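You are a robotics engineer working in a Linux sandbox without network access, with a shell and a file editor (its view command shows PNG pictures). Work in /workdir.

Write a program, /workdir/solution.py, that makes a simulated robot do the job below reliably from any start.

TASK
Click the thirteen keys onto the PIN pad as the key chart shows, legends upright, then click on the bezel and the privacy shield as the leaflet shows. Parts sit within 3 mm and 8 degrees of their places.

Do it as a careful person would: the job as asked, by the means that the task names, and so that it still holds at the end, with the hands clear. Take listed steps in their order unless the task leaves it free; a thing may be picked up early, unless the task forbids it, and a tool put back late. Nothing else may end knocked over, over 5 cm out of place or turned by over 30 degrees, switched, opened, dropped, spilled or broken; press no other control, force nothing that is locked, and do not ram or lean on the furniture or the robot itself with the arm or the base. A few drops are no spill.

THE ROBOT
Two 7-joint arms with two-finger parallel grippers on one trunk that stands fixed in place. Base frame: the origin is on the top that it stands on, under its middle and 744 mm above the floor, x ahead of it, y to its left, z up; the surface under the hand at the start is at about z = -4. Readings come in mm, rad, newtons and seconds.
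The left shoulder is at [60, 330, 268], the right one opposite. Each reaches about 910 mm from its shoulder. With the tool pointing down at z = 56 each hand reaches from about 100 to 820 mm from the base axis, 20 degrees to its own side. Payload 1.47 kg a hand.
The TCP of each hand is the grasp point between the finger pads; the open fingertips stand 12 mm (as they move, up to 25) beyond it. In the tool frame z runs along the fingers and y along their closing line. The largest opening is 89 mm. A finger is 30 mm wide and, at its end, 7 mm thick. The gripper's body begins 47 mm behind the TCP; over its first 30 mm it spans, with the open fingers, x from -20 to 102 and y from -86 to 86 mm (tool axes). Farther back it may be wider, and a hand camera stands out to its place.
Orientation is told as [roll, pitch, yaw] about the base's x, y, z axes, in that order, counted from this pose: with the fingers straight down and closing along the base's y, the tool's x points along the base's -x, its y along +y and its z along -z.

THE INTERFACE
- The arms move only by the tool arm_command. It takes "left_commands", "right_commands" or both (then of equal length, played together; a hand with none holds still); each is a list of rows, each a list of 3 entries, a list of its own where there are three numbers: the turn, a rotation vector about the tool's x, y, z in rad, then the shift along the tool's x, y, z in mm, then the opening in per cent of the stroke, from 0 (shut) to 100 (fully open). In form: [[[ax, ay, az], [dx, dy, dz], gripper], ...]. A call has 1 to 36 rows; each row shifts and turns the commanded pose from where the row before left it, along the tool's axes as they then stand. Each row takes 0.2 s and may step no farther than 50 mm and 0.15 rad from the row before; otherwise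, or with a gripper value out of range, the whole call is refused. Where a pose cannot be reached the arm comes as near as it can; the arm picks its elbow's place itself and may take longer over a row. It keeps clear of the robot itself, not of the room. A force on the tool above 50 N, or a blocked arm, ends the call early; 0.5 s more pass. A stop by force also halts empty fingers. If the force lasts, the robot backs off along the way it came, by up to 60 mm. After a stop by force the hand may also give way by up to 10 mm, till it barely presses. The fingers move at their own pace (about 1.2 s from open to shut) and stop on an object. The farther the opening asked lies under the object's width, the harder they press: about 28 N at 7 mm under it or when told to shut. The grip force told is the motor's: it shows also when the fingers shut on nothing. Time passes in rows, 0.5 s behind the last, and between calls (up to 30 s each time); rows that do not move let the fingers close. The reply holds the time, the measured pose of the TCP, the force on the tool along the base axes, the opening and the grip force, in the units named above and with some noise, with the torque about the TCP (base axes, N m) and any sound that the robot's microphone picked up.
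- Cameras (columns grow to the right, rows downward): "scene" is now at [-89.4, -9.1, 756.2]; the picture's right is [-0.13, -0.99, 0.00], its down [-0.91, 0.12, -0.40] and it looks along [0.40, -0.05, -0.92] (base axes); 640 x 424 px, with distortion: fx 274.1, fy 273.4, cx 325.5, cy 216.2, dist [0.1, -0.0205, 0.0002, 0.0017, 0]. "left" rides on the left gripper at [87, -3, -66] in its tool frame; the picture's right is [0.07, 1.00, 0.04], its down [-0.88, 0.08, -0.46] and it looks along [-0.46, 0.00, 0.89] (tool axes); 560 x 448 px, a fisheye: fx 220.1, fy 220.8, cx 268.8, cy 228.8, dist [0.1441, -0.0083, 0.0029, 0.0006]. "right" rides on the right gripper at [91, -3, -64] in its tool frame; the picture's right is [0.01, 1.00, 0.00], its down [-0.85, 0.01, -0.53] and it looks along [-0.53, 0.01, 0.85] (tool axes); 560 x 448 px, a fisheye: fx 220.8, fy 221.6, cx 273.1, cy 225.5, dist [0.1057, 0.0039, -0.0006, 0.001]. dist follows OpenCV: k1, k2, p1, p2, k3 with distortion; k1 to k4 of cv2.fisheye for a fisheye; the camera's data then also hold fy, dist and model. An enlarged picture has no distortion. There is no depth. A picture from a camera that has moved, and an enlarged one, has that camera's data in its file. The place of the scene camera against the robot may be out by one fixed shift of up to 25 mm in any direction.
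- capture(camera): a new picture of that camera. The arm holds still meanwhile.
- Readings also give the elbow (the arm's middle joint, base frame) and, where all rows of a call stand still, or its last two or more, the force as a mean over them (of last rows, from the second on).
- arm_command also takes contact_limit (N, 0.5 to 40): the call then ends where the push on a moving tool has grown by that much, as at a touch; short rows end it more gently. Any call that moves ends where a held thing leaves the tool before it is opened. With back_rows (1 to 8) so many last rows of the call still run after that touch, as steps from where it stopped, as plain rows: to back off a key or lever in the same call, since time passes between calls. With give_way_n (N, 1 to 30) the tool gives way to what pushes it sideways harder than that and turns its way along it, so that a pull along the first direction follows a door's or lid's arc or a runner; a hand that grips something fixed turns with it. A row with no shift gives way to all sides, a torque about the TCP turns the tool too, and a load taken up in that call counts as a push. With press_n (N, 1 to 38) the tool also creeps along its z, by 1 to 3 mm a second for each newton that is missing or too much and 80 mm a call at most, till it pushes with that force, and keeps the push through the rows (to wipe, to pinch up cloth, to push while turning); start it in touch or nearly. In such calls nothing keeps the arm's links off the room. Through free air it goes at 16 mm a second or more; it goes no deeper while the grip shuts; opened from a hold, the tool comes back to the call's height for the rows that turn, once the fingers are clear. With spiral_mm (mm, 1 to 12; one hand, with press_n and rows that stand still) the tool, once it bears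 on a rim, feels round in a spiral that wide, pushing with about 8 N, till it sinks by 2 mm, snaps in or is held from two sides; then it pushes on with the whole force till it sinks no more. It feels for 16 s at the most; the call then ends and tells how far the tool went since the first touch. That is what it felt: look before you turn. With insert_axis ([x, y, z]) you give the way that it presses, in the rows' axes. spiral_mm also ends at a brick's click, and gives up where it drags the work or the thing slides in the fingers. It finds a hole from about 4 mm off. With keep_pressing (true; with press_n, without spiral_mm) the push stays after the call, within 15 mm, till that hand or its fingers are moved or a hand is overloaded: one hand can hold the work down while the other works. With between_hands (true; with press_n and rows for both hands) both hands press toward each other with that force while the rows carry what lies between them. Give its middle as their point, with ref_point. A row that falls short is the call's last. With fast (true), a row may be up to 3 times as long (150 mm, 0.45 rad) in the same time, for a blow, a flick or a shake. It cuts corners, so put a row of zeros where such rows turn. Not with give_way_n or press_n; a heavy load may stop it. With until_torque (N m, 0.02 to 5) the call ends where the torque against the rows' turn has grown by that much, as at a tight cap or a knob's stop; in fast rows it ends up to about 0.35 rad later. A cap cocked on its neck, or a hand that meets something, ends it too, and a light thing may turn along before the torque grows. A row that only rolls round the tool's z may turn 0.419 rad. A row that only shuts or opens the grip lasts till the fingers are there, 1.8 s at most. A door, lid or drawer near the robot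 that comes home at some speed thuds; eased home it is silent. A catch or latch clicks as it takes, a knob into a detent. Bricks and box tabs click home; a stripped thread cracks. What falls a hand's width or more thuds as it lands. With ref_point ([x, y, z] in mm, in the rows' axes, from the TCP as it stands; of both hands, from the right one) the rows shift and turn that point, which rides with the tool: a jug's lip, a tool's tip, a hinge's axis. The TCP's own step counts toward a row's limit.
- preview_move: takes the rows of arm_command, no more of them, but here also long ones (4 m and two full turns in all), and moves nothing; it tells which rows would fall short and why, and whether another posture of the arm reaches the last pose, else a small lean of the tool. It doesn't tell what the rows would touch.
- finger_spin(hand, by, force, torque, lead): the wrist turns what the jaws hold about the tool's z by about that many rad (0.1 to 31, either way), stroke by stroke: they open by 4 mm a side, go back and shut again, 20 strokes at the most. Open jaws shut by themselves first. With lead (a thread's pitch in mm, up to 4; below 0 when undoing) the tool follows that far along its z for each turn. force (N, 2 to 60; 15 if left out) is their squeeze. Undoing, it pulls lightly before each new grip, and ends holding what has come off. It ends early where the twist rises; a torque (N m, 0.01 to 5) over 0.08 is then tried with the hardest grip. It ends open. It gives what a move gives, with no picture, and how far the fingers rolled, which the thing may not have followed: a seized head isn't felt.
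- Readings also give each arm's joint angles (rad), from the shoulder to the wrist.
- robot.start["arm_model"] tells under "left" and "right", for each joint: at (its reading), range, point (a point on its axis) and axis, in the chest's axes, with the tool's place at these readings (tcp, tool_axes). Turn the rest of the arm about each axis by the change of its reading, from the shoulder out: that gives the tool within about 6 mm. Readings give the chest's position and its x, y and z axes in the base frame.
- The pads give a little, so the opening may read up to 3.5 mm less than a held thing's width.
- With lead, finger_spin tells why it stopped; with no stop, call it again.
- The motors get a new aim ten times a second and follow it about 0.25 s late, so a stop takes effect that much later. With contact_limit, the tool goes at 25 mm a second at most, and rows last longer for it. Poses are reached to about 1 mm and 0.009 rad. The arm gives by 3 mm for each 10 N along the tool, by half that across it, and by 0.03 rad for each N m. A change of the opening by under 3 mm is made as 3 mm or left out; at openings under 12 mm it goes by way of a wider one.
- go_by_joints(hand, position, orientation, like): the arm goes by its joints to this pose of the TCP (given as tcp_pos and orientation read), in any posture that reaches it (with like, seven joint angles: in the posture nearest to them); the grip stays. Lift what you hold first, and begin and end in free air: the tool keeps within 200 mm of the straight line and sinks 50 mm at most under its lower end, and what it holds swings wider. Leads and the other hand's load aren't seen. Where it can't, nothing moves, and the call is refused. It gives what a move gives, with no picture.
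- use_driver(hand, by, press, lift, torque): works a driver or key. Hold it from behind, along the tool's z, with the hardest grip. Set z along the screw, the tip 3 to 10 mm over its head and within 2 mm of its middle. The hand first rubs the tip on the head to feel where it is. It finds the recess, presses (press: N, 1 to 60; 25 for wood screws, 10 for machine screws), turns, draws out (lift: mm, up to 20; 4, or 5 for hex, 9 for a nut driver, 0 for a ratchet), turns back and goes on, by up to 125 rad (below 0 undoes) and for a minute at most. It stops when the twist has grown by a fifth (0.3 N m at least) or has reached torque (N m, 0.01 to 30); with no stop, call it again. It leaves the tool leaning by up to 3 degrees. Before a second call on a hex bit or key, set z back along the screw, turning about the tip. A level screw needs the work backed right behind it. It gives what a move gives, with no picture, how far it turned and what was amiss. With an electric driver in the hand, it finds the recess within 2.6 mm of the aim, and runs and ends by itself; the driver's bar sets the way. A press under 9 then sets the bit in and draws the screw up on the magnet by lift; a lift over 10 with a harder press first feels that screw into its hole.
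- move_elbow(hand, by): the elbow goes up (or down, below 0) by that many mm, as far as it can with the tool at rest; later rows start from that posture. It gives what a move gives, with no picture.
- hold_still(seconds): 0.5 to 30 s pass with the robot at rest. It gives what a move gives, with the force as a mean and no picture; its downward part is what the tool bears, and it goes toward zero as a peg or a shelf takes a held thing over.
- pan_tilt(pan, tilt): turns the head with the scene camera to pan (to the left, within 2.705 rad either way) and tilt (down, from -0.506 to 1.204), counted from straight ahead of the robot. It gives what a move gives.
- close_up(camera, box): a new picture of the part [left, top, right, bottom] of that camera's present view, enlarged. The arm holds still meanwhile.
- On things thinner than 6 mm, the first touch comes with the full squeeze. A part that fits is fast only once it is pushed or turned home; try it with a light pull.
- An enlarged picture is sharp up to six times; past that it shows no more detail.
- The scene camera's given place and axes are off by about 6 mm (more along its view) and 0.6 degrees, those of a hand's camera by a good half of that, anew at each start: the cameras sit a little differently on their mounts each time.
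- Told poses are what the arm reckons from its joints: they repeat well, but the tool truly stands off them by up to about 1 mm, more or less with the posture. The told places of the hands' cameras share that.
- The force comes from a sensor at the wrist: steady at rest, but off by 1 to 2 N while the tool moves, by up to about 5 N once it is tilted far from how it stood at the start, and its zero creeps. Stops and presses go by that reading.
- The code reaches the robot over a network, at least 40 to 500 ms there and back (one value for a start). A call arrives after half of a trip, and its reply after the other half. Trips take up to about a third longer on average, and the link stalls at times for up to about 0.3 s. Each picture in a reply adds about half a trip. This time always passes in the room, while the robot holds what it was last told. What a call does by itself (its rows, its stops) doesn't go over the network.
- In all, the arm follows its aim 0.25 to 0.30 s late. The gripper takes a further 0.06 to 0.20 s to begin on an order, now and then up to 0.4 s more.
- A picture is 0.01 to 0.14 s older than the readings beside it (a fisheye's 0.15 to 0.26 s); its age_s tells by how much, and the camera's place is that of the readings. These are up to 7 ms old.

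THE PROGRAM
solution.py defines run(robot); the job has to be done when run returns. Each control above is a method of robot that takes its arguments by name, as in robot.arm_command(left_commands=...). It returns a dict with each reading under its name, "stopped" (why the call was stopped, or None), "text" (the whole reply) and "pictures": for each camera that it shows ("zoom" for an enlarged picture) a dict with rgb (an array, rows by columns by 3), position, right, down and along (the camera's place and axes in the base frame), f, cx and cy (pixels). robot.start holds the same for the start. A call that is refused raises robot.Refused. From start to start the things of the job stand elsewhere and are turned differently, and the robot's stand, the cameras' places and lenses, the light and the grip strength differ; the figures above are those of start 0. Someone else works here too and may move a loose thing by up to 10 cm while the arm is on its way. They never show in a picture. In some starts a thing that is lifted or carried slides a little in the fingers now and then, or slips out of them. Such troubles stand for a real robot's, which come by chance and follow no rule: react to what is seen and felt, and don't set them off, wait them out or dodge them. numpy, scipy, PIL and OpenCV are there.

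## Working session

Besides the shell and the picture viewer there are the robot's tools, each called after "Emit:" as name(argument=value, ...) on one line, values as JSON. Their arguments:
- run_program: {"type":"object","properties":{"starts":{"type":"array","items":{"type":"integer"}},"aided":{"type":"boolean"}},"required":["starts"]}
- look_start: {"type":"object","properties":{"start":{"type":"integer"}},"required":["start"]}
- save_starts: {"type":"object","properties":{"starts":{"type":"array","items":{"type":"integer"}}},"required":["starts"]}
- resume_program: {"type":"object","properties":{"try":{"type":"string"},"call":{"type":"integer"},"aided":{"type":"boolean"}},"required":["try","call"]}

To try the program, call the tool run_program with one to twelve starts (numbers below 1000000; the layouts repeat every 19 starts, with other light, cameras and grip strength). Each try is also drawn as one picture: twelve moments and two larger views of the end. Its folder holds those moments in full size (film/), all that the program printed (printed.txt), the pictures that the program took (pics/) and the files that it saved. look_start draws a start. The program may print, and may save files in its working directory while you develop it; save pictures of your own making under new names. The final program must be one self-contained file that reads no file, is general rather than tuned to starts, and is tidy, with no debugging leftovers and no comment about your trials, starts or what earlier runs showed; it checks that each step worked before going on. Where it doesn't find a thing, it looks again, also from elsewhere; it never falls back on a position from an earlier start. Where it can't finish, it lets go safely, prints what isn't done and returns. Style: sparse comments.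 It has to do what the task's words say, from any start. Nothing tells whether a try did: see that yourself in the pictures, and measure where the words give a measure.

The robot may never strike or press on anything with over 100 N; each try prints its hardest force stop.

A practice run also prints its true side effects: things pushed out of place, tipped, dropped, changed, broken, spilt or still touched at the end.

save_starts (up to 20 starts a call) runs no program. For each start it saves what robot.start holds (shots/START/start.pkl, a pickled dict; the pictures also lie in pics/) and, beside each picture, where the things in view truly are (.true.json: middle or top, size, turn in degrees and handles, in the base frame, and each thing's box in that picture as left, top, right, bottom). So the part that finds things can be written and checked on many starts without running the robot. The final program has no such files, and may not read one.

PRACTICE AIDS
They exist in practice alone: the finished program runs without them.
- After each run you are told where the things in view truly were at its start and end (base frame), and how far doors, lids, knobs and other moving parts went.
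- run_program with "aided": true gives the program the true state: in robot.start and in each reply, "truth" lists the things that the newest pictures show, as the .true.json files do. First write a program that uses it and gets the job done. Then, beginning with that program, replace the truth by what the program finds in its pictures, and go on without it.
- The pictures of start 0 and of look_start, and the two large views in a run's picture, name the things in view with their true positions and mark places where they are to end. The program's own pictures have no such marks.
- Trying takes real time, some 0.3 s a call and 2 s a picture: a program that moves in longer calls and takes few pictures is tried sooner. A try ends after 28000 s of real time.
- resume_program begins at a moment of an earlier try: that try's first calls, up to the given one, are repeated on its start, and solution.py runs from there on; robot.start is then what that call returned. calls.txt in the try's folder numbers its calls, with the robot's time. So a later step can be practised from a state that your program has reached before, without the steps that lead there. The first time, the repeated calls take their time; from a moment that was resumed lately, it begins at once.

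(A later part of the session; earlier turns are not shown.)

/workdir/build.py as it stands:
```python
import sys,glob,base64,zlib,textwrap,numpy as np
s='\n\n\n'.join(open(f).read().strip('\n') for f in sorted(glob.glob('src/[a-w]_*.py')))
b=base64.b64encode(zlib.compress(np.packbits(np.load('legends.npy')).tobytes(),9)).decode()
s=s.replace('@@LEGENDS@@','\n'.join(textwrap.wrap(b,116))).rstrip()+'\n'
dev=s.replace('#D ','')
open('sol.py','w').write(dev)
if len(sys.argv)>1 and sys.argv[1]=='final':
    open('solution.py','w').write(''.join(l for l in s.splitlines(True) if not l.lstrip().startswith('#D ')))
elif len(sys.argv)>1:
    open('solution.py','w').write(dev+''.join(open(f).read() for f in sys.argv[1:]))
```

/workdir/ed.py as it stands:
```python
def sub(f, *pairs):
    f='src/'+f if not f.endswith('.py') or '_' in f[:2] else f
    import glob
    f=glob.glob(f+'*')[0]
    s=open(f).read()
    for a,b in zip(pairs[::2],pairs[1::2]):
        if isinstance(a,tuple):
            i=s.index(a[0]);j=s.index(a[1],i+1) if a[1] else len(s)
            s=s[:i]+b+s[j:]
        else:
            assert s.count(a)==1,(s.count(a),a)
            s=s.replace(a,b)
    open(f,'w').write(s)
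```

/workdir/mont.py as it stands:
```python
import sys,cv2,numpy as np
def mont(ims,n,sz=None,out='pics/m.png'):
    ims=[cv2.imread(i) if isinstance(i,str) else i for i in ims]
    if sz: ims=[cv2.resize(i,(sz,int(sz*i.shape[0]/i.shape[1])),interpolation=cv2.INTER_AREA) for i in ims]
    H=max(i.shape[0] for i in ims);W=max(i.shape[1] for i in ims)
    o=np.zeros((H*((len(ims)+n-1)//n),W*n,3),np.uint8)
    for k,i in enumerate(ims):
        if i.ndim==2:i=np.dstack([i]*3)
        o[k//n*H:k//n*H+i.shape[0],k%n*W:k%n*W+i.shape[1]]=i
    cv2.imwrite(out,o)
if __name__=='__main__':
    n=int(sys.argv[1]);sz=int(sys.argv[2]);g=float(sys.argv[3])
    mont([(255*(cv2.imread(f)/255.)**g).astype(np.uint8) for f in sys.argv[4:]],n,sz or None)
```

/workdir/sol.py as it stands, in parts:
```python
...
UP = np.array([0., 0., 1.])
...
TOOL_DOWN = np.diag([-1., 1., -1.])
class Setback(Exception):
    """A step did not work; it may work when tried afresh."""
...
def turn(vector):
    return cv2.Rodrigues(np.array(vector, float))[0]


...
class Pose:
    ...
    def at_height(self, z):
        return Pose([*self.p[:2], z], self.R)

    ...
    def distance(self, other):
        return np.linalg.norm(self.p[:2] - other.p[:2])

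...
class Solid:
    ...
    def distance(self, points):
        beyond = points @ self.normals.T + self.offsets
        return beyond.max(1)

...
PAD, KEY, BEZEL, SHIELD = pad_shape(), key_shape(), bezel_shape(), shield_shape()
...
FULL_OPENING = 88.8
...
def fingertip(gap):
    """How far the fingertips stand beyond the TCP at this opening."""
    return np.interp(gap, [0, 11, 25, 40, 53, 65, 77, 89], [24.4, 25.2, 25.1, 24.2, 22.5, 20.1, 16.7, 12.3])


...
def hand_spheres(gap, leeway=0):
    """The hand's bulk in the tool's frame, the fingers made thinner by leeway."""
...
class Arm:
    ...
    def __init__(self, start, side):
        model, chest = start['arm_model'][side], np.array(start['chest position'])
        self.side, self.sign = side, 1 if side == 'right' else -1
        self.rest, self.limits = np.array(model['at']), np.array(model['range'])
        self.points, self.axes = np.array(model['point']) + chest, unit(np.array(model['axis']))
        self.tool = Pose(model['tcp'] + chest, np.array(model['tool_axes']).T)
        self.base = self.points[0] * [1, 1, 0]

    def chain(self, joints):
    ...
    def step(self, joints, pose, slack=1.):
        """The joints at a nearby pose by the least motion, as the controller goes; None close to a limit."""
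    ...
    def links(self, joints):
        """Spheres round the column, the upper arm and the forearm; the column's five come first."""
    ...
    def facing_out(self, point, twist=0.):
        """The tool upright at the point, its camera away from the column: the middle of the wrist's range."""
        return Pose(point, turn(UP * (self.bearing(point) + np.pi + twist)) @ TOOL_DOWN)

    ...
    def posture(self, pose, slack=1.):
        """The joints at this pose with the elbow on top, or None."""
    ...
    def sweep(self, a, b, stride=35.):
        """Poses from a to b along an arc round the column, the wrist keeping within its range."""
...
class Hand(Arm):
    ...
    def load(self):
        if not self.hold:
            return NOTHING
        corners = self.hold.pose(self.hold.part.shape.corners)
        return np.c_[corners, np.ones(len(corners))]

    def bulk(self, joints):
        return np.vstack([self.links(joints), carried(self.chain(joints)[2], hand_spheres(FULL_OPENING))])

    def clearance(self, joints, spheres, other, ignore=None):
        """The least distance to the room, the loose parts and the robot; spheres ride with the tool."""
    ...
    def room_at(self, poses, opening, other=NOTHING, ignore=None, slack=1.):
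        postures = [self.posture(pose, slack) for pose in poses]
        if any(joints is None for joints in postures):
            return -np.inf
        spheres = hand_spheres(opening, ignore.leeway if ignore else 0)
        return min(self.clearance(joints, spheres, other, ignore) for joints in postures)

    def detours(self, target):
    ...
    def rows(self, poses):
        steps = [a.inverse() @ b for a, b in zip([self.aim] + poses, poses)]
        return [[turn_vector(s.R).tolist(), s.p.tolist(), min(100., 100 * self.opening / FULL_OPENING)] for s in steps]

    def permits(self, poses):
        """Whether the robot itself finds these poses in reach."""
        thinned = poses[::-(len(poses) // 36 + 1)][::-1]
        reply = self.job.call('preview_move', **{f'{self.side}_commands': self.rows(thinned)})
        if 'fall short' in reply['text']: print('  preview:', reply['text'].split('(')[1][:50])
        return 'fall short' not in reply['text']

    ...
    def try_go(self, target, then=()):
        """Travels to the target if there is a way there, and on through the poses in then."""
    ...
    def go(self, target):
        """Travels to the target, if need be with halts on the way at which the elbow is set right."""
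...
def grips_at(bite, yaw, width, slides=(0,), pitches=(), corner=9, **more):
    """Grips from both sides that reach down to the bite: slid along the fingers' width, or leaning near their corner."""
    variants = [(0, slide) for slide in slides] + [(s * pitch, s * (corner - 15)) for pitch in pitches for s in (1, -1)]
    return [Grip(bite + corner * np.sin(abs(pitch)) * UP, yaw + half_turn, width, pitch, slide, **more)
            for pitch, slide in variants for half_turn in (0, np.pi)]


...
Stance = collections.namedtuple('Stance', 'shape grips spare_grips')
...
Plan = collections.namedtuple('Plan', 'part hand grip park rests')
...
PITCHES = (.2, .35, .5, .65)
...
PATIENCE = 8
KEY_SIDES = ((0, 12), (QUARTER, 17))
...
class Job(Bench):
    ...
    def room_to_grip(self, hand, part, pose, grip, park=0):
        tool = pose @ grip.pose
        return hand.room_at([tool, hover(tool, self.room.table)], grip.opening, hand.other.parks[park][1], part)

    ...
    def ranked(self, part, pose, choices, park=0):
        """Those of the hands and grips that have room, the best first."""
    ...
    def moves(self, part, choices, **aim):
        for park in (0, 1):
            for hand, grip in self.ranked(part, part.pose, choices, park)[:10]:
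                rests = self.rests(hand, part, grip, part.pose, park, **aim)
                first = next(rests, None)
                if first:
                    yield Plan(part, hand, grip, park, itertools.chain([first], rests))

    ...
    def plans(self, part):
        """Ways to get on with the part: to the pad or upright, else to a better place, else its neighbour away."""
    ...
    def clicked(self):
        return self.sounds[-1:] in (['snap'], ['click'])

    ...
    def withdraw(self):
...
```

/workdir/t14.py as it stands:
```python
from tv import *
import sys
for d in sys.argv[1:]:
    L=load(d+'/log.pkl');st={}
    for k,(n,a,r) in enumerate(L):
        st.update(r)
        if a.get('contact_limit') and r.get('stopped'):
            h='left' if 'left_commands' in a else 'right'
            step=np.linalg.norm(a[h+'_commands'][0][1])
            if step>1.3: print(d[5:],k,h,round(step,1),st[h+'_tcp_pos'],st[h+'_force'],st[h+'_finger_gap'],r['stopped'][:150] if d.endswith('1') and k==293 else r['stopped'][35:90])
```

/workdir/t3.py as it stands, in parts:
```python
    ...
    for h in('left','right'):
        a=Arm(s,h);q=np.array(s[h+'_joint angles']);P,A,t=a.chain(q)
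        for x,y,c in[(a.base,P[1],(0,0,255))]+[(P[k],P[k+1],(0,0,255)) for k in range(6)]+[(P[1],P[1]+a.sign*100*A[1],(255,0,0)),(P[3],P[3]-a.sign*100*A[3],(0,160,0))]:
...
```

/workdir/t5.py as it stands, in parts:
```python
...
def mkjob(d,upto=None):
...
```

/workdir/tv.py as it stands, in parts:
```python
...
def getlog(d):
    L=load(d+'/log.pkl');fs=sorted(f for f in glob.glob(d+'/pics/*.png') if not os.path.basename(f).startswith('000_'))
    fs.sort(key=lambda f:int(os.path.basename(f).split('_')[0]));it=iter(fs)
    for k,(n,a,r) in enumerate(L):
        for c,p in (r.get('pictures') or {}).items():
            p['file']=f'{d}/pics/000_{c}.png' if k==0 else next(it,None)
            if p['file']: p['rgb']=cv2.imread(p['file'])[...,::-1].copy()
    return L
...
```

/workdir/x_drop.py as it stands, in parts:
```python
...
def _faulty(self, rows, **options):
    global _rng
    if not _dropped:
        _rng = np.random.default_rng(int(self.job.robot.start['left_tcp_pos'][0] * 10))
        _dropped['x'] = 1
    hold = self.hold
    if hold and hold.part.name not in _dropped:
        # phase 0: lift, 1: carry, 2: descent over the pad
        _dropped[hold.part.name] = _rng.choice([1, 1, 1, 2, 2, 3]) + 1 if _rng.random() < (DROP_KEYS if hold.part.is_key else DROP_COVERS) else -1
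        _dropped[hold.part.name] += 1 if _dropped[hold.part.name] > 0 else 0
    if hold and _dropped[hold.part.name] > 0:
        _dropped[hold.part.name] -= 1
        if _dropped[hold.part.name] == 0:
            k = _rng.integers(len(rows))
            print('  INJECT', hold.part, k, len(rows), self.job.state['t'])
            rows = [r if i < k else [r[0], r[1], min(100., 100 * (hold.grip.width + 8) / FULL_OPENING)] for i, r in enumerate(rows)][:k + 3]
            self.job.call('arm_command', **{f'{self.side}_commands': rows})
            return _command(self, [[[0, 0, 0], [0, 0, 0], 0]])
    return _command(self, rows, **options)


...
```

```bash
cd /workdir && python3 - <<'E'
from ed import sub
sub('e_',
('    def detours(self','    def rows(self'),'''    def detours(self, here, target):
        yield [target]
        lowest = max(here.p[2], target.p[2])
        for z in [lowest] + [z for z in (190, 270, 370) if z > lowest + 30]:
            a, b = here.at_height(z), target.at_height(z)
            yield [a, b, target]
            for x, y in ((300, 0), (300, -self.sign * 150), (220, 0)):
                middle = np.array([x, y, z])
                yield [a, self.facing_out(middle, self.twist(a)), self.facing_out(middle, self.twist(b)), b, target]

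    def routes(self, here, posture, target):
        """Ways to the target that keep clear, the roomy ones first."""
        spheres = np.vstack([hand_spheres(self.opening), self.load()])
        other = self.other.bulk(self.other.joints)
        at_start = self.clearance(posture, spheres, other)
        tight = []
        for corners in self.detours(here, target):
            poses = [pose for a, b in zip([here] + corners, corners) for pose in self.sweep(a, b)]
            joints, rooms = posture, []
            for pose in poses:
                joints = self.step(joints, pose, slack=.6)
                rooms.append(-np.inf if joints is None else self.clearance(joints, spheres, other))
                if rooms[-1] < min(0, at_start) - 3:
                    break
            else:
                if min(rooms) > min(20, at_start, rooms[-1]) - 3:
                    yield poses
                else:
                    tight.append((min(rooms), poses))
        yield from (poses for _, poses in sorted(tight, key=lambda route: -route[0]))

    def fan(self, bearings, reaches, heights, twists=(0,)):
        """Upright poses round the column, the bearings counting toward the other arm."""
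        return [self.facing_out(self.base + [reach * np.cos(a), self.sign * reach * np.sin(a), z], twist)
                for a, reach, z, twist in itertools.product(bearings, reaches, heights, twists)]

    def halts(self, target):
        """Roomy poses from which there is a way to the target, the least roundabout first."""
        poses = self.fan(np.arange(-.2, 1.3, .25), (290, 400), (150, 260, 420), (self.twist(self.pose), self.twist(target)))
        poses.sort(key=lambda pose: np.linalg.norm(pose.p - self.pose.p) ** 2 + np.linalg.norm(pose.p - target.p) ** 2)
        other = self.other.bulk(self.other.joints)
        return (pose for pose in poses
                if self.room_at([pose], FULL_OPENING, other) > 20 and any(self.routes(pose, self.posture(pose), target)))

'''
,"self.routes(target), 3)","self.routes(self.pose, self.joints, target), 3)",
('        for _ in range(3):\n            if self.try_go(target)',"        raise Setback(f'the {self.side} arm finds no way"),'''        halts = self.halts(target)
        for _ in range(4):
            if self.try_go(target):
                return
            if not any(map(self.try_go, halts)):
                break
''',
('            poses = [self.facing_out(self.base + [reach * np.cos(a), self.sign * reach * np.sin(a), height])','            if self.room_at([pose], FULL_OPENING) > 5'),
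'''            pose = max(self.fan(bearings, (340, 420), [height]), key=lambda pose: min(self.room_at([pose], FULL_OPENING), 25))
''',
('    def park(self','    def pad_for'),'''    def park(self):
        if not self.is_at(self.parks[0][0]):
            self.go(self.parks[0][0])

    def take_over(self, other_park=0):
        """Gets the other arm out of this one's way."""
        pose = self.other.parks[other_park][0]
        if not (self.other.is_at(pose) or self.other.try_go(pose)):
            self.park()
            self.other.go(pose)

''',
('    @property\n    def parked','    def load'),'''    @property
    def parked(self):
        return any(self.is_at(pose) for pose, _ in self.parks)

    def is_at(self, pose):
        return np.linalg.norm(self.pose.p - pose.p) < 8

''',
"if not self.play(poses) or np.linalg.norm(self.pose.p - target.p) > 8:","if not (self.play(poses) and self.is_at(target)):")
sub('f_',
('class Grip:','    def fits'),'''class Grip:
    """The tool's pose in a part's frame. The fingers close to width +- play, with their ends running through
    the point bite, slide away from their middle. They still hold if they stop short of that by spare."""

    def __init__(self, bite, yaw, width, pitch=0., slide=0., play=2.5, spare=1.8, cost=0.):
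        R = turn(UP * yaw) @ turn((0, pitch, 0)) @ TOOL_DOWN
        self.pose = Pose(bite - R @ (slide, 0, fingertip(width)), R)
        self.width, self.play, self.spare = width, play, spare
        self.opening = float(np.clip(1.05 * width + play + 5, 16, FULL_OPENING))
        self.cost = cost + 20 * abs(pitch) + abs(slide) / 2
        self.kind = round(width / 3), round(bite[2]), pitch, slide

''',
("                      [grip for yaw, width in KEY_SIDES for z, cost in","STANDING_BEZEL"),
'''                      [grip for yaw, width in KEY_SIDES for skew in (0, .3, -.3)
                       for slides, pitches, corner in (((0, 6, -6), PITCHES, 9), ((12, -12), (.35, .6, .8), 3))
                       for grip in grips_at((0, 0, 3), yaw + skew, width, slides, pitches, corner, spare=4, cost=25 * abs(skew))])
''',
"-.6, 3, play=4)","-.6, 3, play=4, spare=4)",
('        for z in np.linspace(3, np.ptp','    return Stance(fallen_key_shape'),'''        for z in np.linspace(3, highest - 1.5, 3):
            spare_grips += grips_at(z * UP, yaw, width, (0, 7, -7, 13, -13), (.35, .6), 4,
                                    play=4, spare=highest - z, cost=z + 25 * abs(axis[2]))
''',
"    grips, spare_grips = [], []\n","    highest = pose(KEY.middle)[2] - level.p[2] + 3\n    grips, spare_grips = [], []\n")
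sub('h_',
"            room = self.room_to_grip(hand, part, pose, grip, park) if park < len(hand.other.parks) else 0\n",
"            usable = park < len(hand.other.parks) and part.failures[grip.kind] < 2 + part.leeway\n            room = self.room_to_grip(hand, part, pose, grip, park) if usable else 0\n",
('    def moves(self','    def moves_aside'),'''    def moves(self, part, choices, **aim):
        for park in (0, 1):
            fruitless = 0
            for hand, grip in self.ranked(part, part.pose, choices, park):
                rests = self.rests(hand, part, grip, part.pose, park, **aim)
                if first := next(rests, None):
                    yield Plan(part, hand, grip, park, itertools.chain([first], rests))
                elif (fruitless := fruitless + 1) > 10:
                    break

''',
"        for plan in self.plans(wanted):\n","        for plan in itertools.islice(self.plans(wanted), 60):\n",
"if np.linalg.norm(hand.pose.p - tool.p) > (2.5 if part.stands else 5) or","if (tool.p - hand.pose.p) @ tool.R[:, 2] > grip.spare or",
"        if not (-1.6 < proud < .9 and (self.clicked() or part.presses > 1)):","        if not (-1.6 < proud < (2.2 if self.clicked() else .9) and (self.clicked() or part.presses > 1)):",
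'''                spent[part] += PATIENCE * isinstance(setback, DeadEnd)
''','''                if isinstance(setback, DeadEnd):
                    spent[part] += PATIENCE
                    self.withdraw()
''',
"                    hand.go(hand.pose.at_height(max(hand.pose.p[2], 220)))","                    hand.park()")
E
python3 build.py && cat > t19.py <<'E'
from t5 import *
j,L=mkjob('runs/016_start45')
p=j.keys[2]
t=time.time()
for pl in itertools.islice(j.plans(p),14): print(pl.hand.side,pl.park,pl.grip.kind,round(pl.grip.cost),(p.pose@pl.grip.pose).p.round(),round(j.room_to_grip(pl.hand,p,p.pose,pl.grip,pl.park),1),round(time.time()-t))
j,L=mkjob('runs/016_start46')
p=j.keys[8];t=time.time()
for pl in itertools.islice(j.plans(p),3): print(pl.hand.side,pl.park,pl.grip.kind,round(pl.grip.cost),(p.pose@pl.grip.pose).p.round(),round(j.room_to_grip(pl.hand,p,p.pose,pl.grip,pl.park),1),round(time.time()-t))
j,L=mkjob('runs/016_start42');st={}
for n,a,r in L:
    if r.get('t',0)>1283.81: break
    st.update(r)
j.state.update(st);h=j.hands[1];t=time.time()
for q in itertools.islice(h.halts(h.parks[0][0]),12): print(q.p.round(),any(h.routes(h.pose,h.joints,q)),round(time.time()-t))
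E
python3 t19.py
```

```text
left 0 (4, 8, -0.65, 6) 24 [151. 286.  23.] 10.3 5
left 0 (6, 8, -0.65, 6) 24 [149. 277.  23.] 1.2 5
right 1 (4, 6, -0.35, 6) 10 [144. 286.  22.] 7.3 9
right 1 (6, 5, -0.2, 6) 14 [140. 285.  21.] 8.2 9
right 1 (4, 6, -0.35, 6) 18 [144. 285.  22.] 12.6 9
left 1 (4, 8, -0.65, 6) 24 [151. 286.  23.] 10.3 9
right 1 (6, 6, -0.35, 6) 18 [143. 282.  22.] 15.4 9
right 1 (6, 6, -0.35, 6) 10 [142. 281.  22.] 11.9 10
right 1 (6, 5, -0.2, 6) 7 [141. 285.  21.] 6.6 10
right 1 (4, 4, -0.35, 12) 13 [139. 283.  22.] 3.3 10
right 1 (4, 7, -0.5, 6) 20 [148. 286.  23.] 13.2 10
right 1 (6, 7, -0.5, 6) 20 [146. 279.  23.] 11.8 10
right 1 (6, 4, -0.35, 12) 20 [139. 286.  22.] 9.9 10
right 1 (6, 7, -0.5, 6) 13 [144. 278.  23.] 11.8 10
right 0 (4, 4, 0.35, -12) 20 [451.  88.  29.] 2.2 4
right 0 (6, 4, 0.35, -12) 20 [451.  86.  29.] 1.6 4
right 0 (6, 4, -0.35, 12) 20 [451.  86.  29.] 1.6 4
[401. 121. 260.] True 0
[401. 121. 260.] True 0
[442. 212. 420.] True 0
[442. 212. 420.] True 0
[344. 388. 420.] False 0
[344. 388. 420.] False 0
[460. 310. 420.] True 0
[460. 310. 420.] False 1
[401. 121. 420.] True 1
[401. 121. 420.] True 1
[339.  43. 260.] True 1
[339.  43. 260.] True 1
```

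```bash
cd /workdir && python3 - <<'E'
from ed import sub
sub('f_',("                       for slides, pitches, corner in","STANDING_BEZEL"),
'''                       for z, *ways in ((3, (0, 6, -6), PITCHES, 9), (3, (12, -12), (.35, .6), 3), (1.3, (), [.18], 26))
                       for grip in grips_at(z * UP, yaw + skew, width, *ways, spare=z + .7, cost=25 * abs(skew))])
''',"if score > .5:\n                self.stance","if score > .58:\n                self.stance")
E
python3 build.py rec.py && python3 t19.py | head -12; python3 t5.py 19 1 5 6
```

```text
left 0 (4, 8, -0.65, 6) 24 [151. 286.  23.] 10.3 5
left 0 (6, 8, -0.65, 6) 24 [149. 277.  23.] 1.2 5
right 1 (4, 6, -0.35, 6) 10 [144. 286.  22.] 7.3 9
right 1 (6, 5, -0.2, 6) 14 [140. 285.  21.] 8.2 9
right 1 (6, 6, -0.18, -11) 17 [152. 274.  19.] 22.4 9
right 1 (4, 6, -0.35, 6) 18 [144. 285.  22.] 12.6 9
right 1 (6, 6, -0.18, -11) 9 [149. 271.  19.] 19.8 9
left 1 (4, 8, -0.65, 6) 24 [151. 286.  23.] 10.3 9
right 1 (6, 6, -0.35, 6) 18 [143. 282.  22.] 15.4 9
right 1 (6, 6, -0.35, 6) 10 [142. 281.  22.] 11.9 9
right 1 (6, 5, -0.2, 6) 7 [141. 285.  21.] 6.6 10
right 1 (4, 4, -0.35, 12) 13 [139. 283.  22.] 3.3 10
19 1:r 2:r 3:l 4:r 5:rP 6:l 7:l 8:l 9:r 0:l CANCEL:l CLEAR:r ENTER:l bezel:rc3 shield:l 5
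1 1:r 2:rc16[ 106. -238.]w12->[210. -90.] 3:r 4:l 5:r 6:l 7:r 8:l 9:r 0:lc7[248. 402.]w12->[250. -50.] CANCEL:lc3 CLEAR:r ENTER:r bezel:r shield:r 14
5 1:rP 2:lP 3:r 4:l 5:l 6:r 7:rc9[ 244. -392.]w12->[290.  30.] 8:l 9:l 0:r CANCEL:r CLEAR:l ENTER:r bezel:l shield:r 9
6 1:rP 2:l 3:l 4:r 5:rP 6:l 7:r 8:l 9:l 0:r CANCEL:rc3 CLEAR:rc3 ENTER:r bezel:l shield:r 5
```

Emit:
run_program(starts=[64,65,62,63,58,59], aided=true)

```text
start 64: the program ran to its end; ended at 1633 s after 931 calls; force stops 0; side effects: none; picture: runs/017_start64/film.png
truly, at the start (base frame, mm): number one key middle [93.0, 5.0, 0.0], turned -105.0 degrees; number two key middle [314.0, -299.0, 0.0], turned -37.0 degrees; number three key middle [141.0, 284.0, 0.0], turned 30.0 degrees; number four key middle [464.0, -286.0, 0.0], turned -13.0 degrees; number five key middle [451.0, -118.0, 0.0], turned 82.0 degrees; number six key middle [409.0, -321.0, 0.0], turned -35.0 degrees; number seven key middle [123.0, 217.0, 0.0], turned 176.0 degrees; number eight key middle [160.0, 168.0, 0.0], turned 120.0 degrees; number nine key middle [420.0, 72.0, 0.0], turned 35.0 degrees; number zero key middle [228.0, 286.0, 0.0], turned 89.0 degrees; cancel key middle [185.0, -95.0, 0.0], turned -38.0 degrees; clear key middle [373.0, -197.0, 0.0], turned -92.0 degrees; enter key middle [235.0, -190.0, 0.0], turned 32.0 degrees; key bezel middle [261.0, 164.0, 2.0], turned -144.0 degrees; privacy shield middle [284.0, -394.0, 12.0], turned -36.0 degrees; key chart middle [549.0, 240.0, 127.0], turned -65.0 degrees
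truly, at the end (base frame, mm): number one key middle [354.0, 0.0, 31.0], turned -82.0 degrees; number two key middle [357.0, -21.0, 31.0], turned -82.0 degrees; number three key middle [361.0, -43.0, 31.0], turned -82.0 degrees; number four key middle [337.0, -2.0, 31.0], turned -80.0 degrees; number five key middle [341.0, -24.0, 31.0], turned -81.0 degrees; number six key middle [344.0, -46.0, 31.0], turned -82.0 degrees; number seven key middle [321.0, -5.0, 31.0], turned -83.0 degrees; number eight key middle [324.0, -26.0, 31.0], turned -81.0 degrees; number nine key middle [327.0, -48.0, 31.0], turned -82.0 degrees; number zero key middle [307.0, -29.0, 31.0], turned -82.0 degrees; cancel key middle [287.0, -10.0, 31.0], turned -80.0 degrees; clear key middle [290.0, -31.0, 31.0], turned -82.0 degrees; enter key middle [293.0, -53.0, 31.0], turned -82.0 degrees; key bezel middle [326.0, -26.0, 33.0], turned -82.0 degrees; privacy shield middle [331.0, -25.0, 49.0], turned -82.0 degrees

calls 932 real 1378 cpu 278

start 65: the program ran to its end; ended at 1233 s after 809 calls; force stops 0; side effects: none; picture: runs/017_start65/film.png
truly, at the start (base frame, mm): number one key middle [219.0, 366.0, 4.0], turned 91.0 degrees; number two key middle [254.0, -222.0, 4.0], turned 163.0 degrees; number three key middle [209.0, 99.0, 4.0], turned -143.0 degrees; number four key middle [218.0, 455.0, 4.0], turned -144.0 degrees; number five key middle [212.0, 169.0, 4.0], turned -60.0 degrees; number six key middle [391.0, 245.0, 4.0], turned -62.0 degrees; number seven key middle [294.0, -301.0, 4.0], turned 157.0 degrees; number eight key middle [155.0, 299.0, 4.0], turned -105.0 degrees; number nine key middle [449.0, 87.0, 4.0], turned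 -138.0 degrees; number zero key middle [230.0, 2.0, 4.0], turned -29.0 degrees; cancel key middle [154.0, 120.0, 4.0], turned -138.0 degrees; clear key middle [227.0, -118.0, 4.0], turned -151.0 degrees; enter key middle [248.0, 238.0, 4.0], turned -91.0 degrees; key bezel middle [345.0, -43.0, 7.0], turned -88.0 degrees; privacy shield middle [381.0, -196.0, 17.0], turned 14.0 degrees; pin pad leaflet middle [570.0, -113.0, 131.0], turned -93.0 degrees
truly, at the end (base frame, mm): number one key middle [364.0, 129.0, 35.0], turned -94.0 degrees; number two key middle [362.0, 107.0, 35.0], turned -96.0 degrees; number three key middle [361.0, 85.0, 35.0], turned -92.0 degrees; number four key middle [347.0, 131.0, 35.0], turned -95.0 degrees; number five key middle [345.0, 109.0, 35.0], turned -94.0 degrees; number six key middle [344.0, 87.0, 35.0], turned -94.0 degrees; number seven key middle [330.0, 132.0, 35.0], turned -93.0 degrees; number eight key middle [328.0, 110.0, 35.0], turned -94.0 degrees; number nine key middle [327.0, 88.0, 35.0], turned -94.0 degrees; number zero key middle [312.0, 111.0, 35.0], turned -96.0 degrees; cancel key middle [296.0, 134.0, 35.0], turned -94.0 degrees; clear key middle [295.0, 112.0, 35.0], turned -94.0 degrees; enter key middle [293.0, 90.0, 35.0], turned -91.0 degrees; key bezel middle [330.0, 110.0, 37.0], turned -94.0 degrees; privacy shield middle [335.0, 109.0, 53.0], turned -94.0 degrees; carton of lens covers middle [619.0, -425.0, 136.0], turned -102.0 degrees
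truly, parts that move: first receipt printer turns from 0 (shut) to 40 (open) degrees: -0 at the start, -0 to -0 on the way, -0 at the end

calls 810 real 981 cpu 90

start 62: the program ran to its end; ended at 1112 s after 712 calls; force stops 0; side effects: none; picture: runs/017_start62/film.png
truly, at the start (base frame, mm): number one key middle [132.0, 169.0, 2.0], turned -110.0 degrees; number two key middle [199.0, -258.0, 2.0], turned 46.0 degrees; number three key middle [422.0, -202.0, 2.0], turned 83.0 degrees; number four key middle [373.0, 8.0, 2.0], turned 105.0 degrees; number five key middle [216.0, -216.0, 2.0], turned 68.0 degrees; number six key middle [350.0, -268.0, 2.0], turned 111.0 degrees; number seven key middle [244.0, -392.0, 2.0], turned 117.0 degrees; number eight key middle [323.0, 81.0, 2.0], turned -161.0 degrees; number nine key middle [269.0, 123.0, 2.0], turned 151.0 degrees; number zero key middle [219.0, -80.0, 2.0], turned 140.0 degrees; cancel key middle [468.0, -134.0, 2.0], turned -40.0 degrees; clear key middle [445.0, 174.0, 2.0], turned -84.0 degrees; enter key middle [470.0, -199.0, 2.0], turned -42.0 degrees; key bezel middle [171.0, 58.0, 4.0], turned 165.0 degrees; privacy shield middle [391.0, -341.0, 14.0], turned -61.0 degrees; pin pad leaflet middle [610.0, -283.0, 129.0], turned -91.0 degrees
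truly, at the end (base frame, mm): number one key middle [360.0, -86.0, 33.0], turned -92.0 degrees; number two key middle [359.0, -108.0, 33.0], turned -93.0 degrees; number three key middle [358.0, -130.0, 33.0], turned -93.0 degrees; number four key middle [343.0, -85.0, 33.0], turned -93.0 degrees; number five key middle [342.0, -107.0, 33.0], turned -93.0 degrees; number six key middle [341.0, -129.0, 33.0], turned -92.0 degrees; number seven key middle [326.0, -84.0, 33.0], turned -94.0 degrees; number eight key middle [325.0, -106.0, 33.0], turned -92.0 degrees; number nine key middle [324.0, -128.0, 33.0], turned -94.0 degrees; number zero key middle [308.0, -106.0, 33.0], turned -93.0 degrees; cancel key middle [292.0, -83.0, 33.0], turned -91.0 degrees; clear key middle [291.0, -105.0, 33.0], turned -92.0 degrees; enter key middle [290.0, -127.0, 33.0], turned -92.0 degrees; key bezel middle [327.0, -107.0, 34.0], turned -93.0 degrees; privacy shield middle [332.0, -107.0, 50.0], turned -93.0 degrees

calls 713 real 900 cpu 106

start 63: the program ran to its end; ended at 990 s after 672 calls; force stops 0; side effects: none; picture: runs/017_start63/film.png
truly, at the start (base frame, mm): number one key middle [48.0, 182.0, 1.0], turned -54.0 degrees; number two key middle [362.0, 439.0, 1.0], turned -15.0 degrees; number three key middle [213.0, 10.0, 1.0], turned -69.0 degrees; number four key middle [303.0, -275.0, 1.0], turned 137.0 degrees; number five key middle [185.0, 214.0, 1.0], turned -135.0 degrees; number six key middle [284.0, 441.0, 1.0], turned 172.0 degrees; number seven key middle [384.0, -14.0, 1.0], turned 111.0 degrees; number eight key middle [198.0, 61.0, 1.0], turned 136.0 degrees; number nine key middle [296.0, 276.0, 1.0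], turned 23.0 degrees; number zero key middle [471.0, 218.0, 1.0], turned -134.0 degrees; cancel key middle [285.0, 52.0, 1.0], turned -80.0 degrees; clear key middle [234.0, 296.0, 1.0], turned 89.0 degrees; enter key middle [122.0, 35.0, 1.0], turned 136.0 degrees; key bezel middle [413.0, 284.0, 3.0], turned -97.0 degrees; privacy shield middle [393.0, -153.0, 13.0], turned -47.0 degrees; key chart middle [600.0, 294.0, 128.0], turned -90.0 degrees
truly, at the end (base frame, mm): number one key middle [347.0, 163.0, 32.0], turned -89.0 degrees; number two key middle [347.0, 141.0, 32.0], turned -89.0 degrees; number three key middle [348.0, 119.0, 32.0], turned -89.0 degrees; number four key middle [330.0, 162.0, 32.0], turned -86.0 degrees; number five key middle [330.0, 140.0, 32.0], turned -88.0 degrees; number six key middle [331.0, 118.0, 32.0], turned -88.0 degrees; number seven key middle [313.0, 162.0, 32.0], turned -88.0 degrees; number eight key middle [313.0, 140.0, 32.0], turned -88.0 degrees; number nine key middle [314.0, 118.0, 32.0], turned -89.0 degrees; number zero key middle [296.0, 140.0, 32.0], turned -90.0 degrees; cancel key middle [279.0, 161.0, 32.0], turned -87.0 degrees; clear key middle [279.0, 139.0, 32.0], turned -87.0 degrees; enter key middle [280.0, 117.0, 32.0], turned -87.0 degrees; key bezel middle [315.0, 140.0, 34.0], turned -88.0 degrees; privacy shield middle [320.0, 140.0, 50.0], turned -88.0 degrees
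truly, parts that move: first receipt printer turns from 0 (shut) to 40 (open) degrees: -0 at the start, -0 to -0 on the way, -0 at the end

calls 673 real 777 cpu 61

start 58: the program ran to its end; ended at 1175 s after 713 calls; force stops 0; side effects: none; picture: runs/017_start58/film.png
truly, at the start (base frame, mm): number one key middle [108.0, -71.0, -4.0], turned -1.0 degrees; number two key middle [106.0, -238.0, -4.0], turned -73.0 degrees; number three key middle [372.0, -175.0, -4.0], turned 130.0 degrees; number four key middle [468.0, 392.0, -4.0], turned 71.0 degrees; number five key middle [262.0, -122.0, -4.0], turned -96.0 degrees; number six key middle [377.0, 284.0, -4.0], turned -96.0 degrees; number seven key middle [431.0, -81.0, -4.0], turned -100.0 degrees; number eight key middle [297.0, 276.0, -4.0], turned -99.0 degrees; number nine key middle [483.0, 182.0, -4.0], turned 4.0 degrees; number zero key middle [248.0, 402.0, -4.0], turned -125.0 degrees; cancel key middle [426.0, -6.0, -4.0], turned 85.0 degrees; clear key middle [224.0, 209.0, -4.0], turned -44.0 degrees; enter key middle [498.0, -142.0, -4.0], turned 123.0 degrees; key bezel middle [198.0, 48.0, -1.0], turned 165.0 degrees; privacy shield middle [327.0, -59.0, 9.0], turned 173.0 degrees; pin pad leaflet middle [644.0, -117.0, 123.0], turned -87.0 degrees
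truly, at the end (base frame, mm): number one key middle [380.0, 97.0, 27.0], turned -88.0 degrees; number two key middle [381.0, 75.0, 27.0], turned -87.0 degrees; number three key middle [382.0, 53.0, 27.0], turned -88.0 degrees; number four key middle [363.0, 97.0, 27.0], turned -87.0 degrees; number five key middle [364.0, 75.0, 27.0], turned -86.0 degrees; number six key middle [365.0, 53.0, 27.0], turned -89.0 degrees; number seven key middle [346.0, 96.0, 27.0], turned -87.0 degrees; number eight key middle [347.0, 74.0, 27.0], turned -88.0 degrees; number nine key middle [348.0, 52.0, 27.0], turned -88.0 degrees; number zero key middle [330.0, 74.0, 27.0], turned -88.0 degrees; cancel key middle [312.0, 95.0, 27.0], turned -88.0 degrees; clear key middle [313.0, 73.0, 27.0], turned -87.0 degrees; enter key middle [314.0, 51.0, 27.0], turned -89.0 degrees; key bezel middle [349.0, 74.0, 29.0], turned -88.0 degrees; privacy shield middle [354.0, 74.0, 45.0], turned -88.0 degrees

calls 714 real 891 cpu 64

start 59: the program ran to its end; ended at 1152 s after 651 calls; force stops 0; side effects: none; picture: runs/017_start59/film.png
truly, at the start (base frame, mm): number one key middle [456.0, 46.0, 5.0], turned -88.0 degrees; number two key middle [345.0, -158.0, 5.0], turned -53.0 degrees; number three key middle [242.0, 291.0, 5.0], turned 117.0 degrees; number four key middle [471.0, -247.0, 5.0], turned -61.0 degrees; number five key middle [369.0, -191.0, 5.0], turned 100.0 degrees; number six key middle [271.0, 164.0, 5.0], turned -80.0 degrees; number seven key middle [424.0, -131.0, 5.0], turned 158.0 degrees; number eight key middle [216.0, -108.0, 5.0], turned -19.0 degrees; number nine key middle [322.0, 89.0, 5.0], turned 140.0 degrees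; number zero key middle [281.0, 208.0, 5.0], turned 74.0 degrees; cancel key middle [302.0, -102.0, 5.0], turned 29.0 degrees; clear key middle [239.0, -296.0, 5.0], turned 154.0 degrees; enter key middle [388.0, 95.0, 5.0], turned 128.0 degrees; key bezel middle [357.0, 254.0, 8.0], turned 171.0 degrees; privacy shield middle [368.0, -264.0, 18.0], turned 92.0 degrees; key chart middle [610.0, 178.0, 132.0], turned -90.0 degrees
truly, at the end (base frame, mm): number one key middle [373.0, 11.0, 36.0], turned -87.0 degrees; number two key middle [374.0, -11.0, 36.0], turned -87.0 degrees; number three key middle [375.0, -33.0, 36.0], turned -89.0 degrees; number four key middle [356.0, 10.0, 36.0], turned -85.0 degrees; number five key middle [357.0, -12.0, 36.0], turned -89.0 degrees; number six key middle [358.0, -34.0, 36.0], turned -87.0 degrees; number seven key middle [339.0, 9.0, 36.0], turned -87.0 degrees; number eight key middle [340.0, -13.0, 36.0], turned -87.0 degrees; number nine key middle [341.0, -35.0, 36.0], turned -85.0 degrees; number zero key middle [323.0, -14.0, 36.0], turned -86.0 degrees; cancel key middle [305.0, 7.0, 36.0], turned -87.0 degrees; clear key middle [306.0, -15.0, 36.0], turned -88.0 degrees; enter key middle [307.0, -37.0, 36.0], turned -87.0 degrees; key bezel middle [342.0, -13.0, 38.0], turned -87.0 degrees; privacy shield middle [347.0, -13.0, 54.0], turned -87.0 degrees
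truly, parts that move: first receipt printer turns from 0 (shut) to 40 (open) degrees: -0 at the start, -0 to -0 on the way, -0 at the end

calls 652 real 852 cpu 55
```

```bash
cd /workdir && cp -r src src_v4 && W=520 python3 t16.py runs/017_start* | sed -E 's/([rl]X?[0-9]+m?)\([^)]*\)/\1/g'; for d in runs/017*; do echo $d $(grep -c "'snap'" $d/out.txt) $(grep -c HEARD $d/out.txt); done; grep -A1 "^key 3 plan" runs/017_start64/out.txt | cut -c1-100 | head -30; python3 t14.py runs/017*
```

```text
== runs/017_start58
770 0: l7m l3 !slipped(-58,-111,-25 y-106 t0) l0 P
== runs/017_start59
== runs/017_start62
900 bezel: r0 !slipped(-156,-162,-22 y-102 t0) A.25/75 r3 P
== runs/017_start63
== runs/017_start64
306 3: l24m l18m l26m !missed !way A.43/34 patch0 A.46/139 A.5/130 A.38/713 A.32/740 A.34/399 l24m l0 P
== runs/017_start65
779 9: r6m !missed r6m !missed r20m l0 P
runs/017_start58 15 0
runs/017_start59 15 0
runs/017_start62 15 0
runs/017_start63 15 0
runs/017_start64 15 0
runs/017_start65 15 0
key 3 plan left w 12 cost 24 park 0 [140. 283.  -6.] 4 move t 306.4
  preview: row 15: the arm would meet the robot's body; short
key 3 plan left w 17 cost 18 park 0 [140. 283.  -6.] 4 move t 316.2
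key 3 plan left w 17 cost 26 park 0 [140. 283.  -6.] 4 move t 316.2
3:0.94  <- examine left [176. 248. 100.] 0
--
key 3 plan left w 12 cost 24 park 0 [141. 284.  -6.] 4 move t 716.7
key 3 plan left w 17 cost 24 park 0 [141. 284.  -6.] 4 move t 723.2
 <- examine left [186. 243.  99.] 1
--
key 3 plan left w 12 cost 0 park 0 [212.  69.  -6.] 4  t 781.6
3:0.96  <- examine left [210.  70. 109.] 2
017_start64 205 left 2.3 [153.3, 273.3, 45.7] [0.9, -0.9, 1.2] 24.9 rm was blocked (forearm on something outside); the comm
017_start65 512 right 2.3 [457.5, 93.6, 31.9] [0.0, -0.7, 0.9] 20.1  force on the tool changed by as much as was asked; the
017_start65 532 right 2.3 [457.8, 94.2, 32.0] [0.0, -0.6, 1.2] 20.9  force on the tool changed by as much as was asked; the
```

View /workdir/runs/017_start64/film.png

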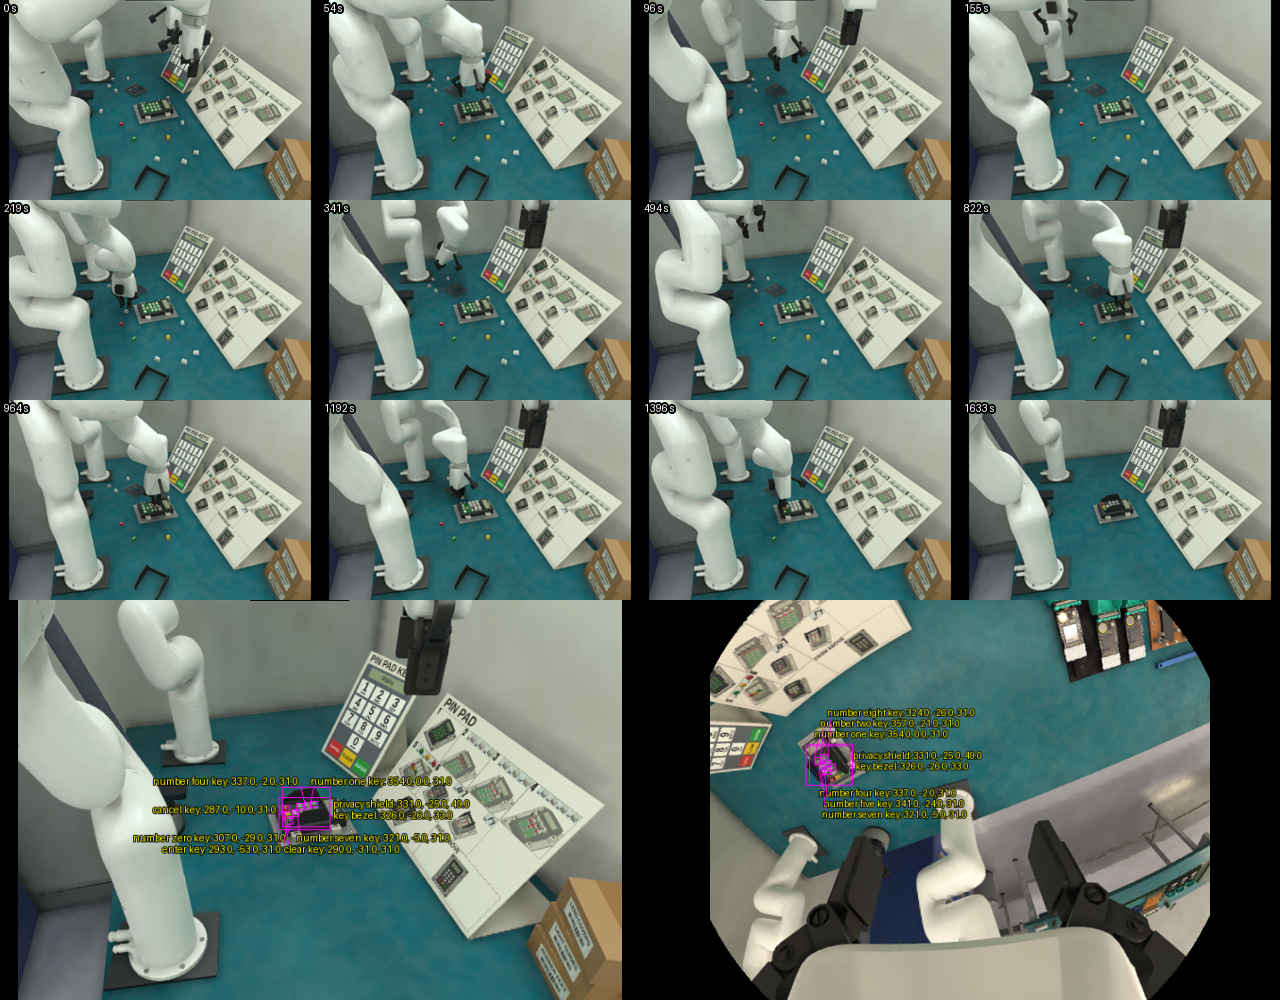

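```bash
cd /workdir && grep -A8 "^key 3 plan left w 17 cost 26" runs/017_start64/out.txt | cut -c1-160; cat > t22.py <<'E'
from t5 import *
j,L=mkjob(sys.argv[1]);h=j.hands[sys.argv[2]=='left']
print([(n.round(3),round(e)) for n,e in j.room.walls])
for k,(n,a,r) in enumerate(L[:int(sys.argv[4])+1]):
    j.state.update(r)
    if k>=int(sys.argv[3]) and n not in('preview_move','close_up'):
        l=h.links(h.joints);d=j.room.distance(l[:,:3])-l[:,3];i=d[5:].argmin()+5
        q=h.posture(h.pose,0);l2=h.links(q)
        print(k,n,h.pose.p,h.joints.round(2),'elbow',r[h.side+'_elbow'],'min',i,l[i].round(),d[i].round(),'ideal',q.round(2),(j.room.distance(l2[5:,:3])-l2[5:,3]).min().round(),(r.get('stopped') or '')[30:120])
E
python3 t22.py runs/017_start64 left 198 214; grep -l "was blocked" runs/01*/out.txt
```

```text
key 3 plan left w 17 cost 26 park 0 [140. 283.  -6.] 4 move t 316.2
3:0.94  <- examine left [176. 248. 100.] 0
  STOPPED stopped in row 1 (left hand): the arm was blocked (forearm on something outside); the comm 329.5
  miss [10.4 -8.9 20.3] 24.9
SETBACK the fingers missed the key 3 331.3
  STOPPED stopped in row 4 (left hand): the arm was blocked (forearm on something outside); the comm 332.6
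  STOPPED stopped in row 4 (left hand): the arm was blocked (forearm on something outside); the comm 334.0
  STOPPED stopped in row 3 (left hand): the arm was blocked (forearm on something outside); the comm 339.3
SETBACK the left arm was stopped on its way 339.3
[(array([-0.139,  0.99 ,  0.   ]), 530), (array([ 0.009, -1.   , -0.   ]), 858)]
198 arm_command [175.9 247.8  99.7] [ 0.28 -0.42  0.43  2.83  0.09  1.3  -0.19] elbow [-19.1, 330.0, 555.2] min 15 [ 33. 396. 569.  52.] 91.0 ideal [ 0.64 -0.38  0.05  2.83 -0.03  1.29 -0.07] 61.0 
201 arm_command [171.9 255.1  83.8] [ 0.27 -0.39  0.43  2.87  0.09  1.24 -0.19] elbow [-12.0, 326.9, 556.8] min 18 [327. 137. 171.  48.] 89.0 ideal [ 0.61 -0.36  0.06  2.87 -0.03  1.23 -0.07] 66.0 
202 arm_command [154.1 273.   46.2] [ 0.26 -0.34  0.44  2.98  0.09  1.07 -0.18] elbow [4.9, 322.0, 560.1] min 18 [287. 173. 116.  48.] 87.0 ideal [ 0.58 -0.3   0.08  2.98 -0.04  1.07 -0.07] 79.0 
204 arm_command [152.4 273.   45.3] [ 0.27 -0.34  0.44  2.98  0.09  1.07 -0.18] elbow [3.1, 322.0, 560.1] min 18 [284. 172. 115.  48.] 87.0 ideal [ 0.59 -0.31  0.08  2.99 -0.04  1.06 -0.07] 77.0 
205 arm_command [153.3 273.3  45.7] [ 1.58 -0.55 -1.09  2.96 -0.54  1.2   0.35] elbow [108.0, 461.0, 530.9] min 15 [148. 525. 492.  52.] -21.0 ideal [ 0.58 -0.31  0.08  2.98 -0.04  1.06 -0.08] 78.0 the arm was blocked (forearm on something outside); the commanded pose is now the measured
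206 arm_command [153.1 273.2  46.7] [ 1.58 -0.55 -1.08  2.96 -0.54  1.2   0.35] elbow [106.9, 462.0, 531.1] min 15 [147. 526. 492.  52.] -22.0 ideal [ 0.58 -0.31  0.08  2.98 -0.04  1.07 -0.08] 77.0 
207 arm_command [153.1 273.1  46.7] [ 1.58 -0.55 -1.08  2.96 -0.54  1.2   0.35] elbow [106.9, 462.0, 531.1] min 15 [147. 526. 492.  52.] -22.0 ideal [ 0.58 -0.31  0.08  2.98 -0.04  1.07 -0.08] 77.0 
208 arm_command [160.6 268.9  60.6] [ 1.58 -0.57 -1.04  2.92 -0.51  1.27  0.35] elbow [105.8, 465.0, 529.8] min 15 [149. 526. 490.  52.] -22.0 ideal [ 0.58 -0.33  0.09  2.94 -0.04  1.14 -0.07] 71.0 the arm was blocked (forearm on something outside); the commanded pose is now the measured
209 arm_command [168.8 262.8  76. ] [ 1.57 -0.58 -0.99  2.87 -0.47  1.33  0.34] elbow [103.8, 467.2, 529.0] min 15 [151. 526. 490.  52.] -22.0 ideal [ 0.59 -0.35  0.09  2.9  -0.05  1.2  -0.07] 70.0 the arm was blocked (forearm on something outside); the commanded pose is now the measured
210 arm_command [177.8 249.2  99.1] [ 1.58 -0.6  -0.95  2.8  -0.42  1.4   0.34] elbow [104.0, 471.1, 526.9] min 15 [154. 527. 487.  52.] -22.0 ideal [ 0.62 -0.37  0.06  2.83 -0.03  1.29 -0.07] 63.0 
212 arm_command [197.1 238.9 112.1] [ 1.49 -0.56 -0.84  2.76 -0.37  1.39  0.28] elbow [89.0, 456.9, 536.0] min 15 [142. 515. 502.  52.] -12.0 ideal [ 0.61 -0.38  0.06  2.78 -0.04  1.3  -0.07] 62.0 the arm was blocked (forearm on something outside); the commanded pose is now the measured
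214 arm_command [401.3 121.3 259.9] [ 1.58 -0.43 -0.9   2.19 -0.35  1.25  0.12] elbow [102.1, 421.0, 548.0] min 15 [156. 481. 521.  52.] 24.0 ideal [ 0.55 -0.25 -0.    2.21  0.    1.19 -0.17] 80.0 
runs/017_start64/out.txt
```

```bash
cd /workdir && python3 - <<'E'
from tv import *
L=load('runs/017_start64/log.pkl')
print(L[0][2]['arm_model']['left']['range'])
for k in(196,197,200,205): print(k,L[k][0],L[k][2]['text'][:300].replace('\n',' | '))
print(L[205][1]['left_commands'][:2],L[204][2]['t'],L[205][2]['t'])
T=collections.Counter()
for d in glob.glob('runs/01[3-7]*'):
    st={}
    for k,(n,a,r) in enumerate(load(d+'/log.pkl')):
        if n=='preview_move': T[re.sub(r'[-\d.,]+ ?','',r.get('text',''))[:200].replace('right','left')]+=1
        if n=='arm_command' and 't' in r:
            s=list(a)[0].split('_')[0];q0,q1=np.array(st[s+'_joint angles']),np.array(r[s+'_joint angles'])
            move=sum(np.linalg.norm(x[1])/150+np.linalg.norm(x[0]) for x in a[s+'_commands'])
            if abs(q1-q0)[2]>.25+move*.6: print('jump',d,k,s,r[s+'_tcp_pos'],q0.round(2),q1.round(2))
        st.update(r)
for t,c in T.most_common(): print(c,t)
E
```

```text
[[-3.05433, 3.05433], [-2.02458, 2.05949], [-3.05433, 3.05433], [-0.05236, 3.15905], [-3.05433, 3.05433], [-1.65806, 3.10669], [-3.05433, 3.05433]]
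196 preview_move left hand would fall short: row 15 (row 15: the arm would meet the robot's body; short by 44.0 mm and 0.0 rad; no clear posture reaches the last pose from here)
197 preview_move every row is in reach
200 preview_move every row is in reach
205 arm_command t: 329.5 | left_tcp_pos: [153.3, 273.3, 45.7] | left_orientation: [0.002, -0.601, 2.382] | left_force: [0.9, -0.9, 1.2] | left_wrist_torque: [0.02, 0.03, 0.01] | left_finger_gap: 24.9 | left_finger_force: 0.1 | left_joint angles: [1.58, -0.546, -1.086, 2.955, -0.539, 1.199, 0.346] | left_elbow: [108.0, 461.0, 530.9
[[[0.0001692747262423371, -6.273855415835466e-05, 0.00015640899699598428], [-0.014711463326079866, -0.03183234329333118, 2.304675601223054], 28.5472972972973], [[0.00016928607793732065, -6.27272471970128e-05, 0.00015640124668608461], [-0.014005127232451287, -0.024210528861033254, 2.30429870926306], 28.5472972972973]] 327.1 329.5
jump runs/016_start45 463 left [168.3, 234.1, 95.5] [ 0.34 -0.24  0.56  3.   -0.01  0.99 -0.22] [ 1.48 -0.38 -0.62  2.8  -0.28  1.33  0.07]
jump runs/017_start64 205 left [153.3, 273.3, 45.7] [ 0.27 -0.34  0.44  2.98  0.09  1.07 -0.18] [ 1.58 -0.55 -1.09  2.96 -0.54  1.2   0.35]
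7722 every row is in reach
135 left hand would fall short: row (row : the arm would meet the other arm; short by mm and rad; no clear posture reaches the last pose from here)
42 left hand would fall short: row (row : the arm would meet the robot's body; short by mm and rad; no clear posture reaches the last pose from here)
34 left hand would fall short: row (row : the arm would meet the other arm; short by mm and rad; no clear posture reaches the last pose from here; it does with the tool turned by [] rad about the base a
32 left hand would fall short: row (row : the arm would meet the robot's body; short by mm and rad; no clear posture reaches the last pose from here; it does with the tool turned by [] rad about the bas
16 left hand would fall short: row (row : the arm would meet the robot's body; short by mm and rad; no clear posture reaches the last pose from here; it does with the tool turned by [] rad about the base
3 left hand would fall short: row (row : the arm would meet the robot's body; short by mm and rad; another posture of the arm reaches the last pose)
1 left hand would fall short: row (row : the arm would meet the other arm; short by mm and rad; another posture of the arm reaches the last pose)
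```

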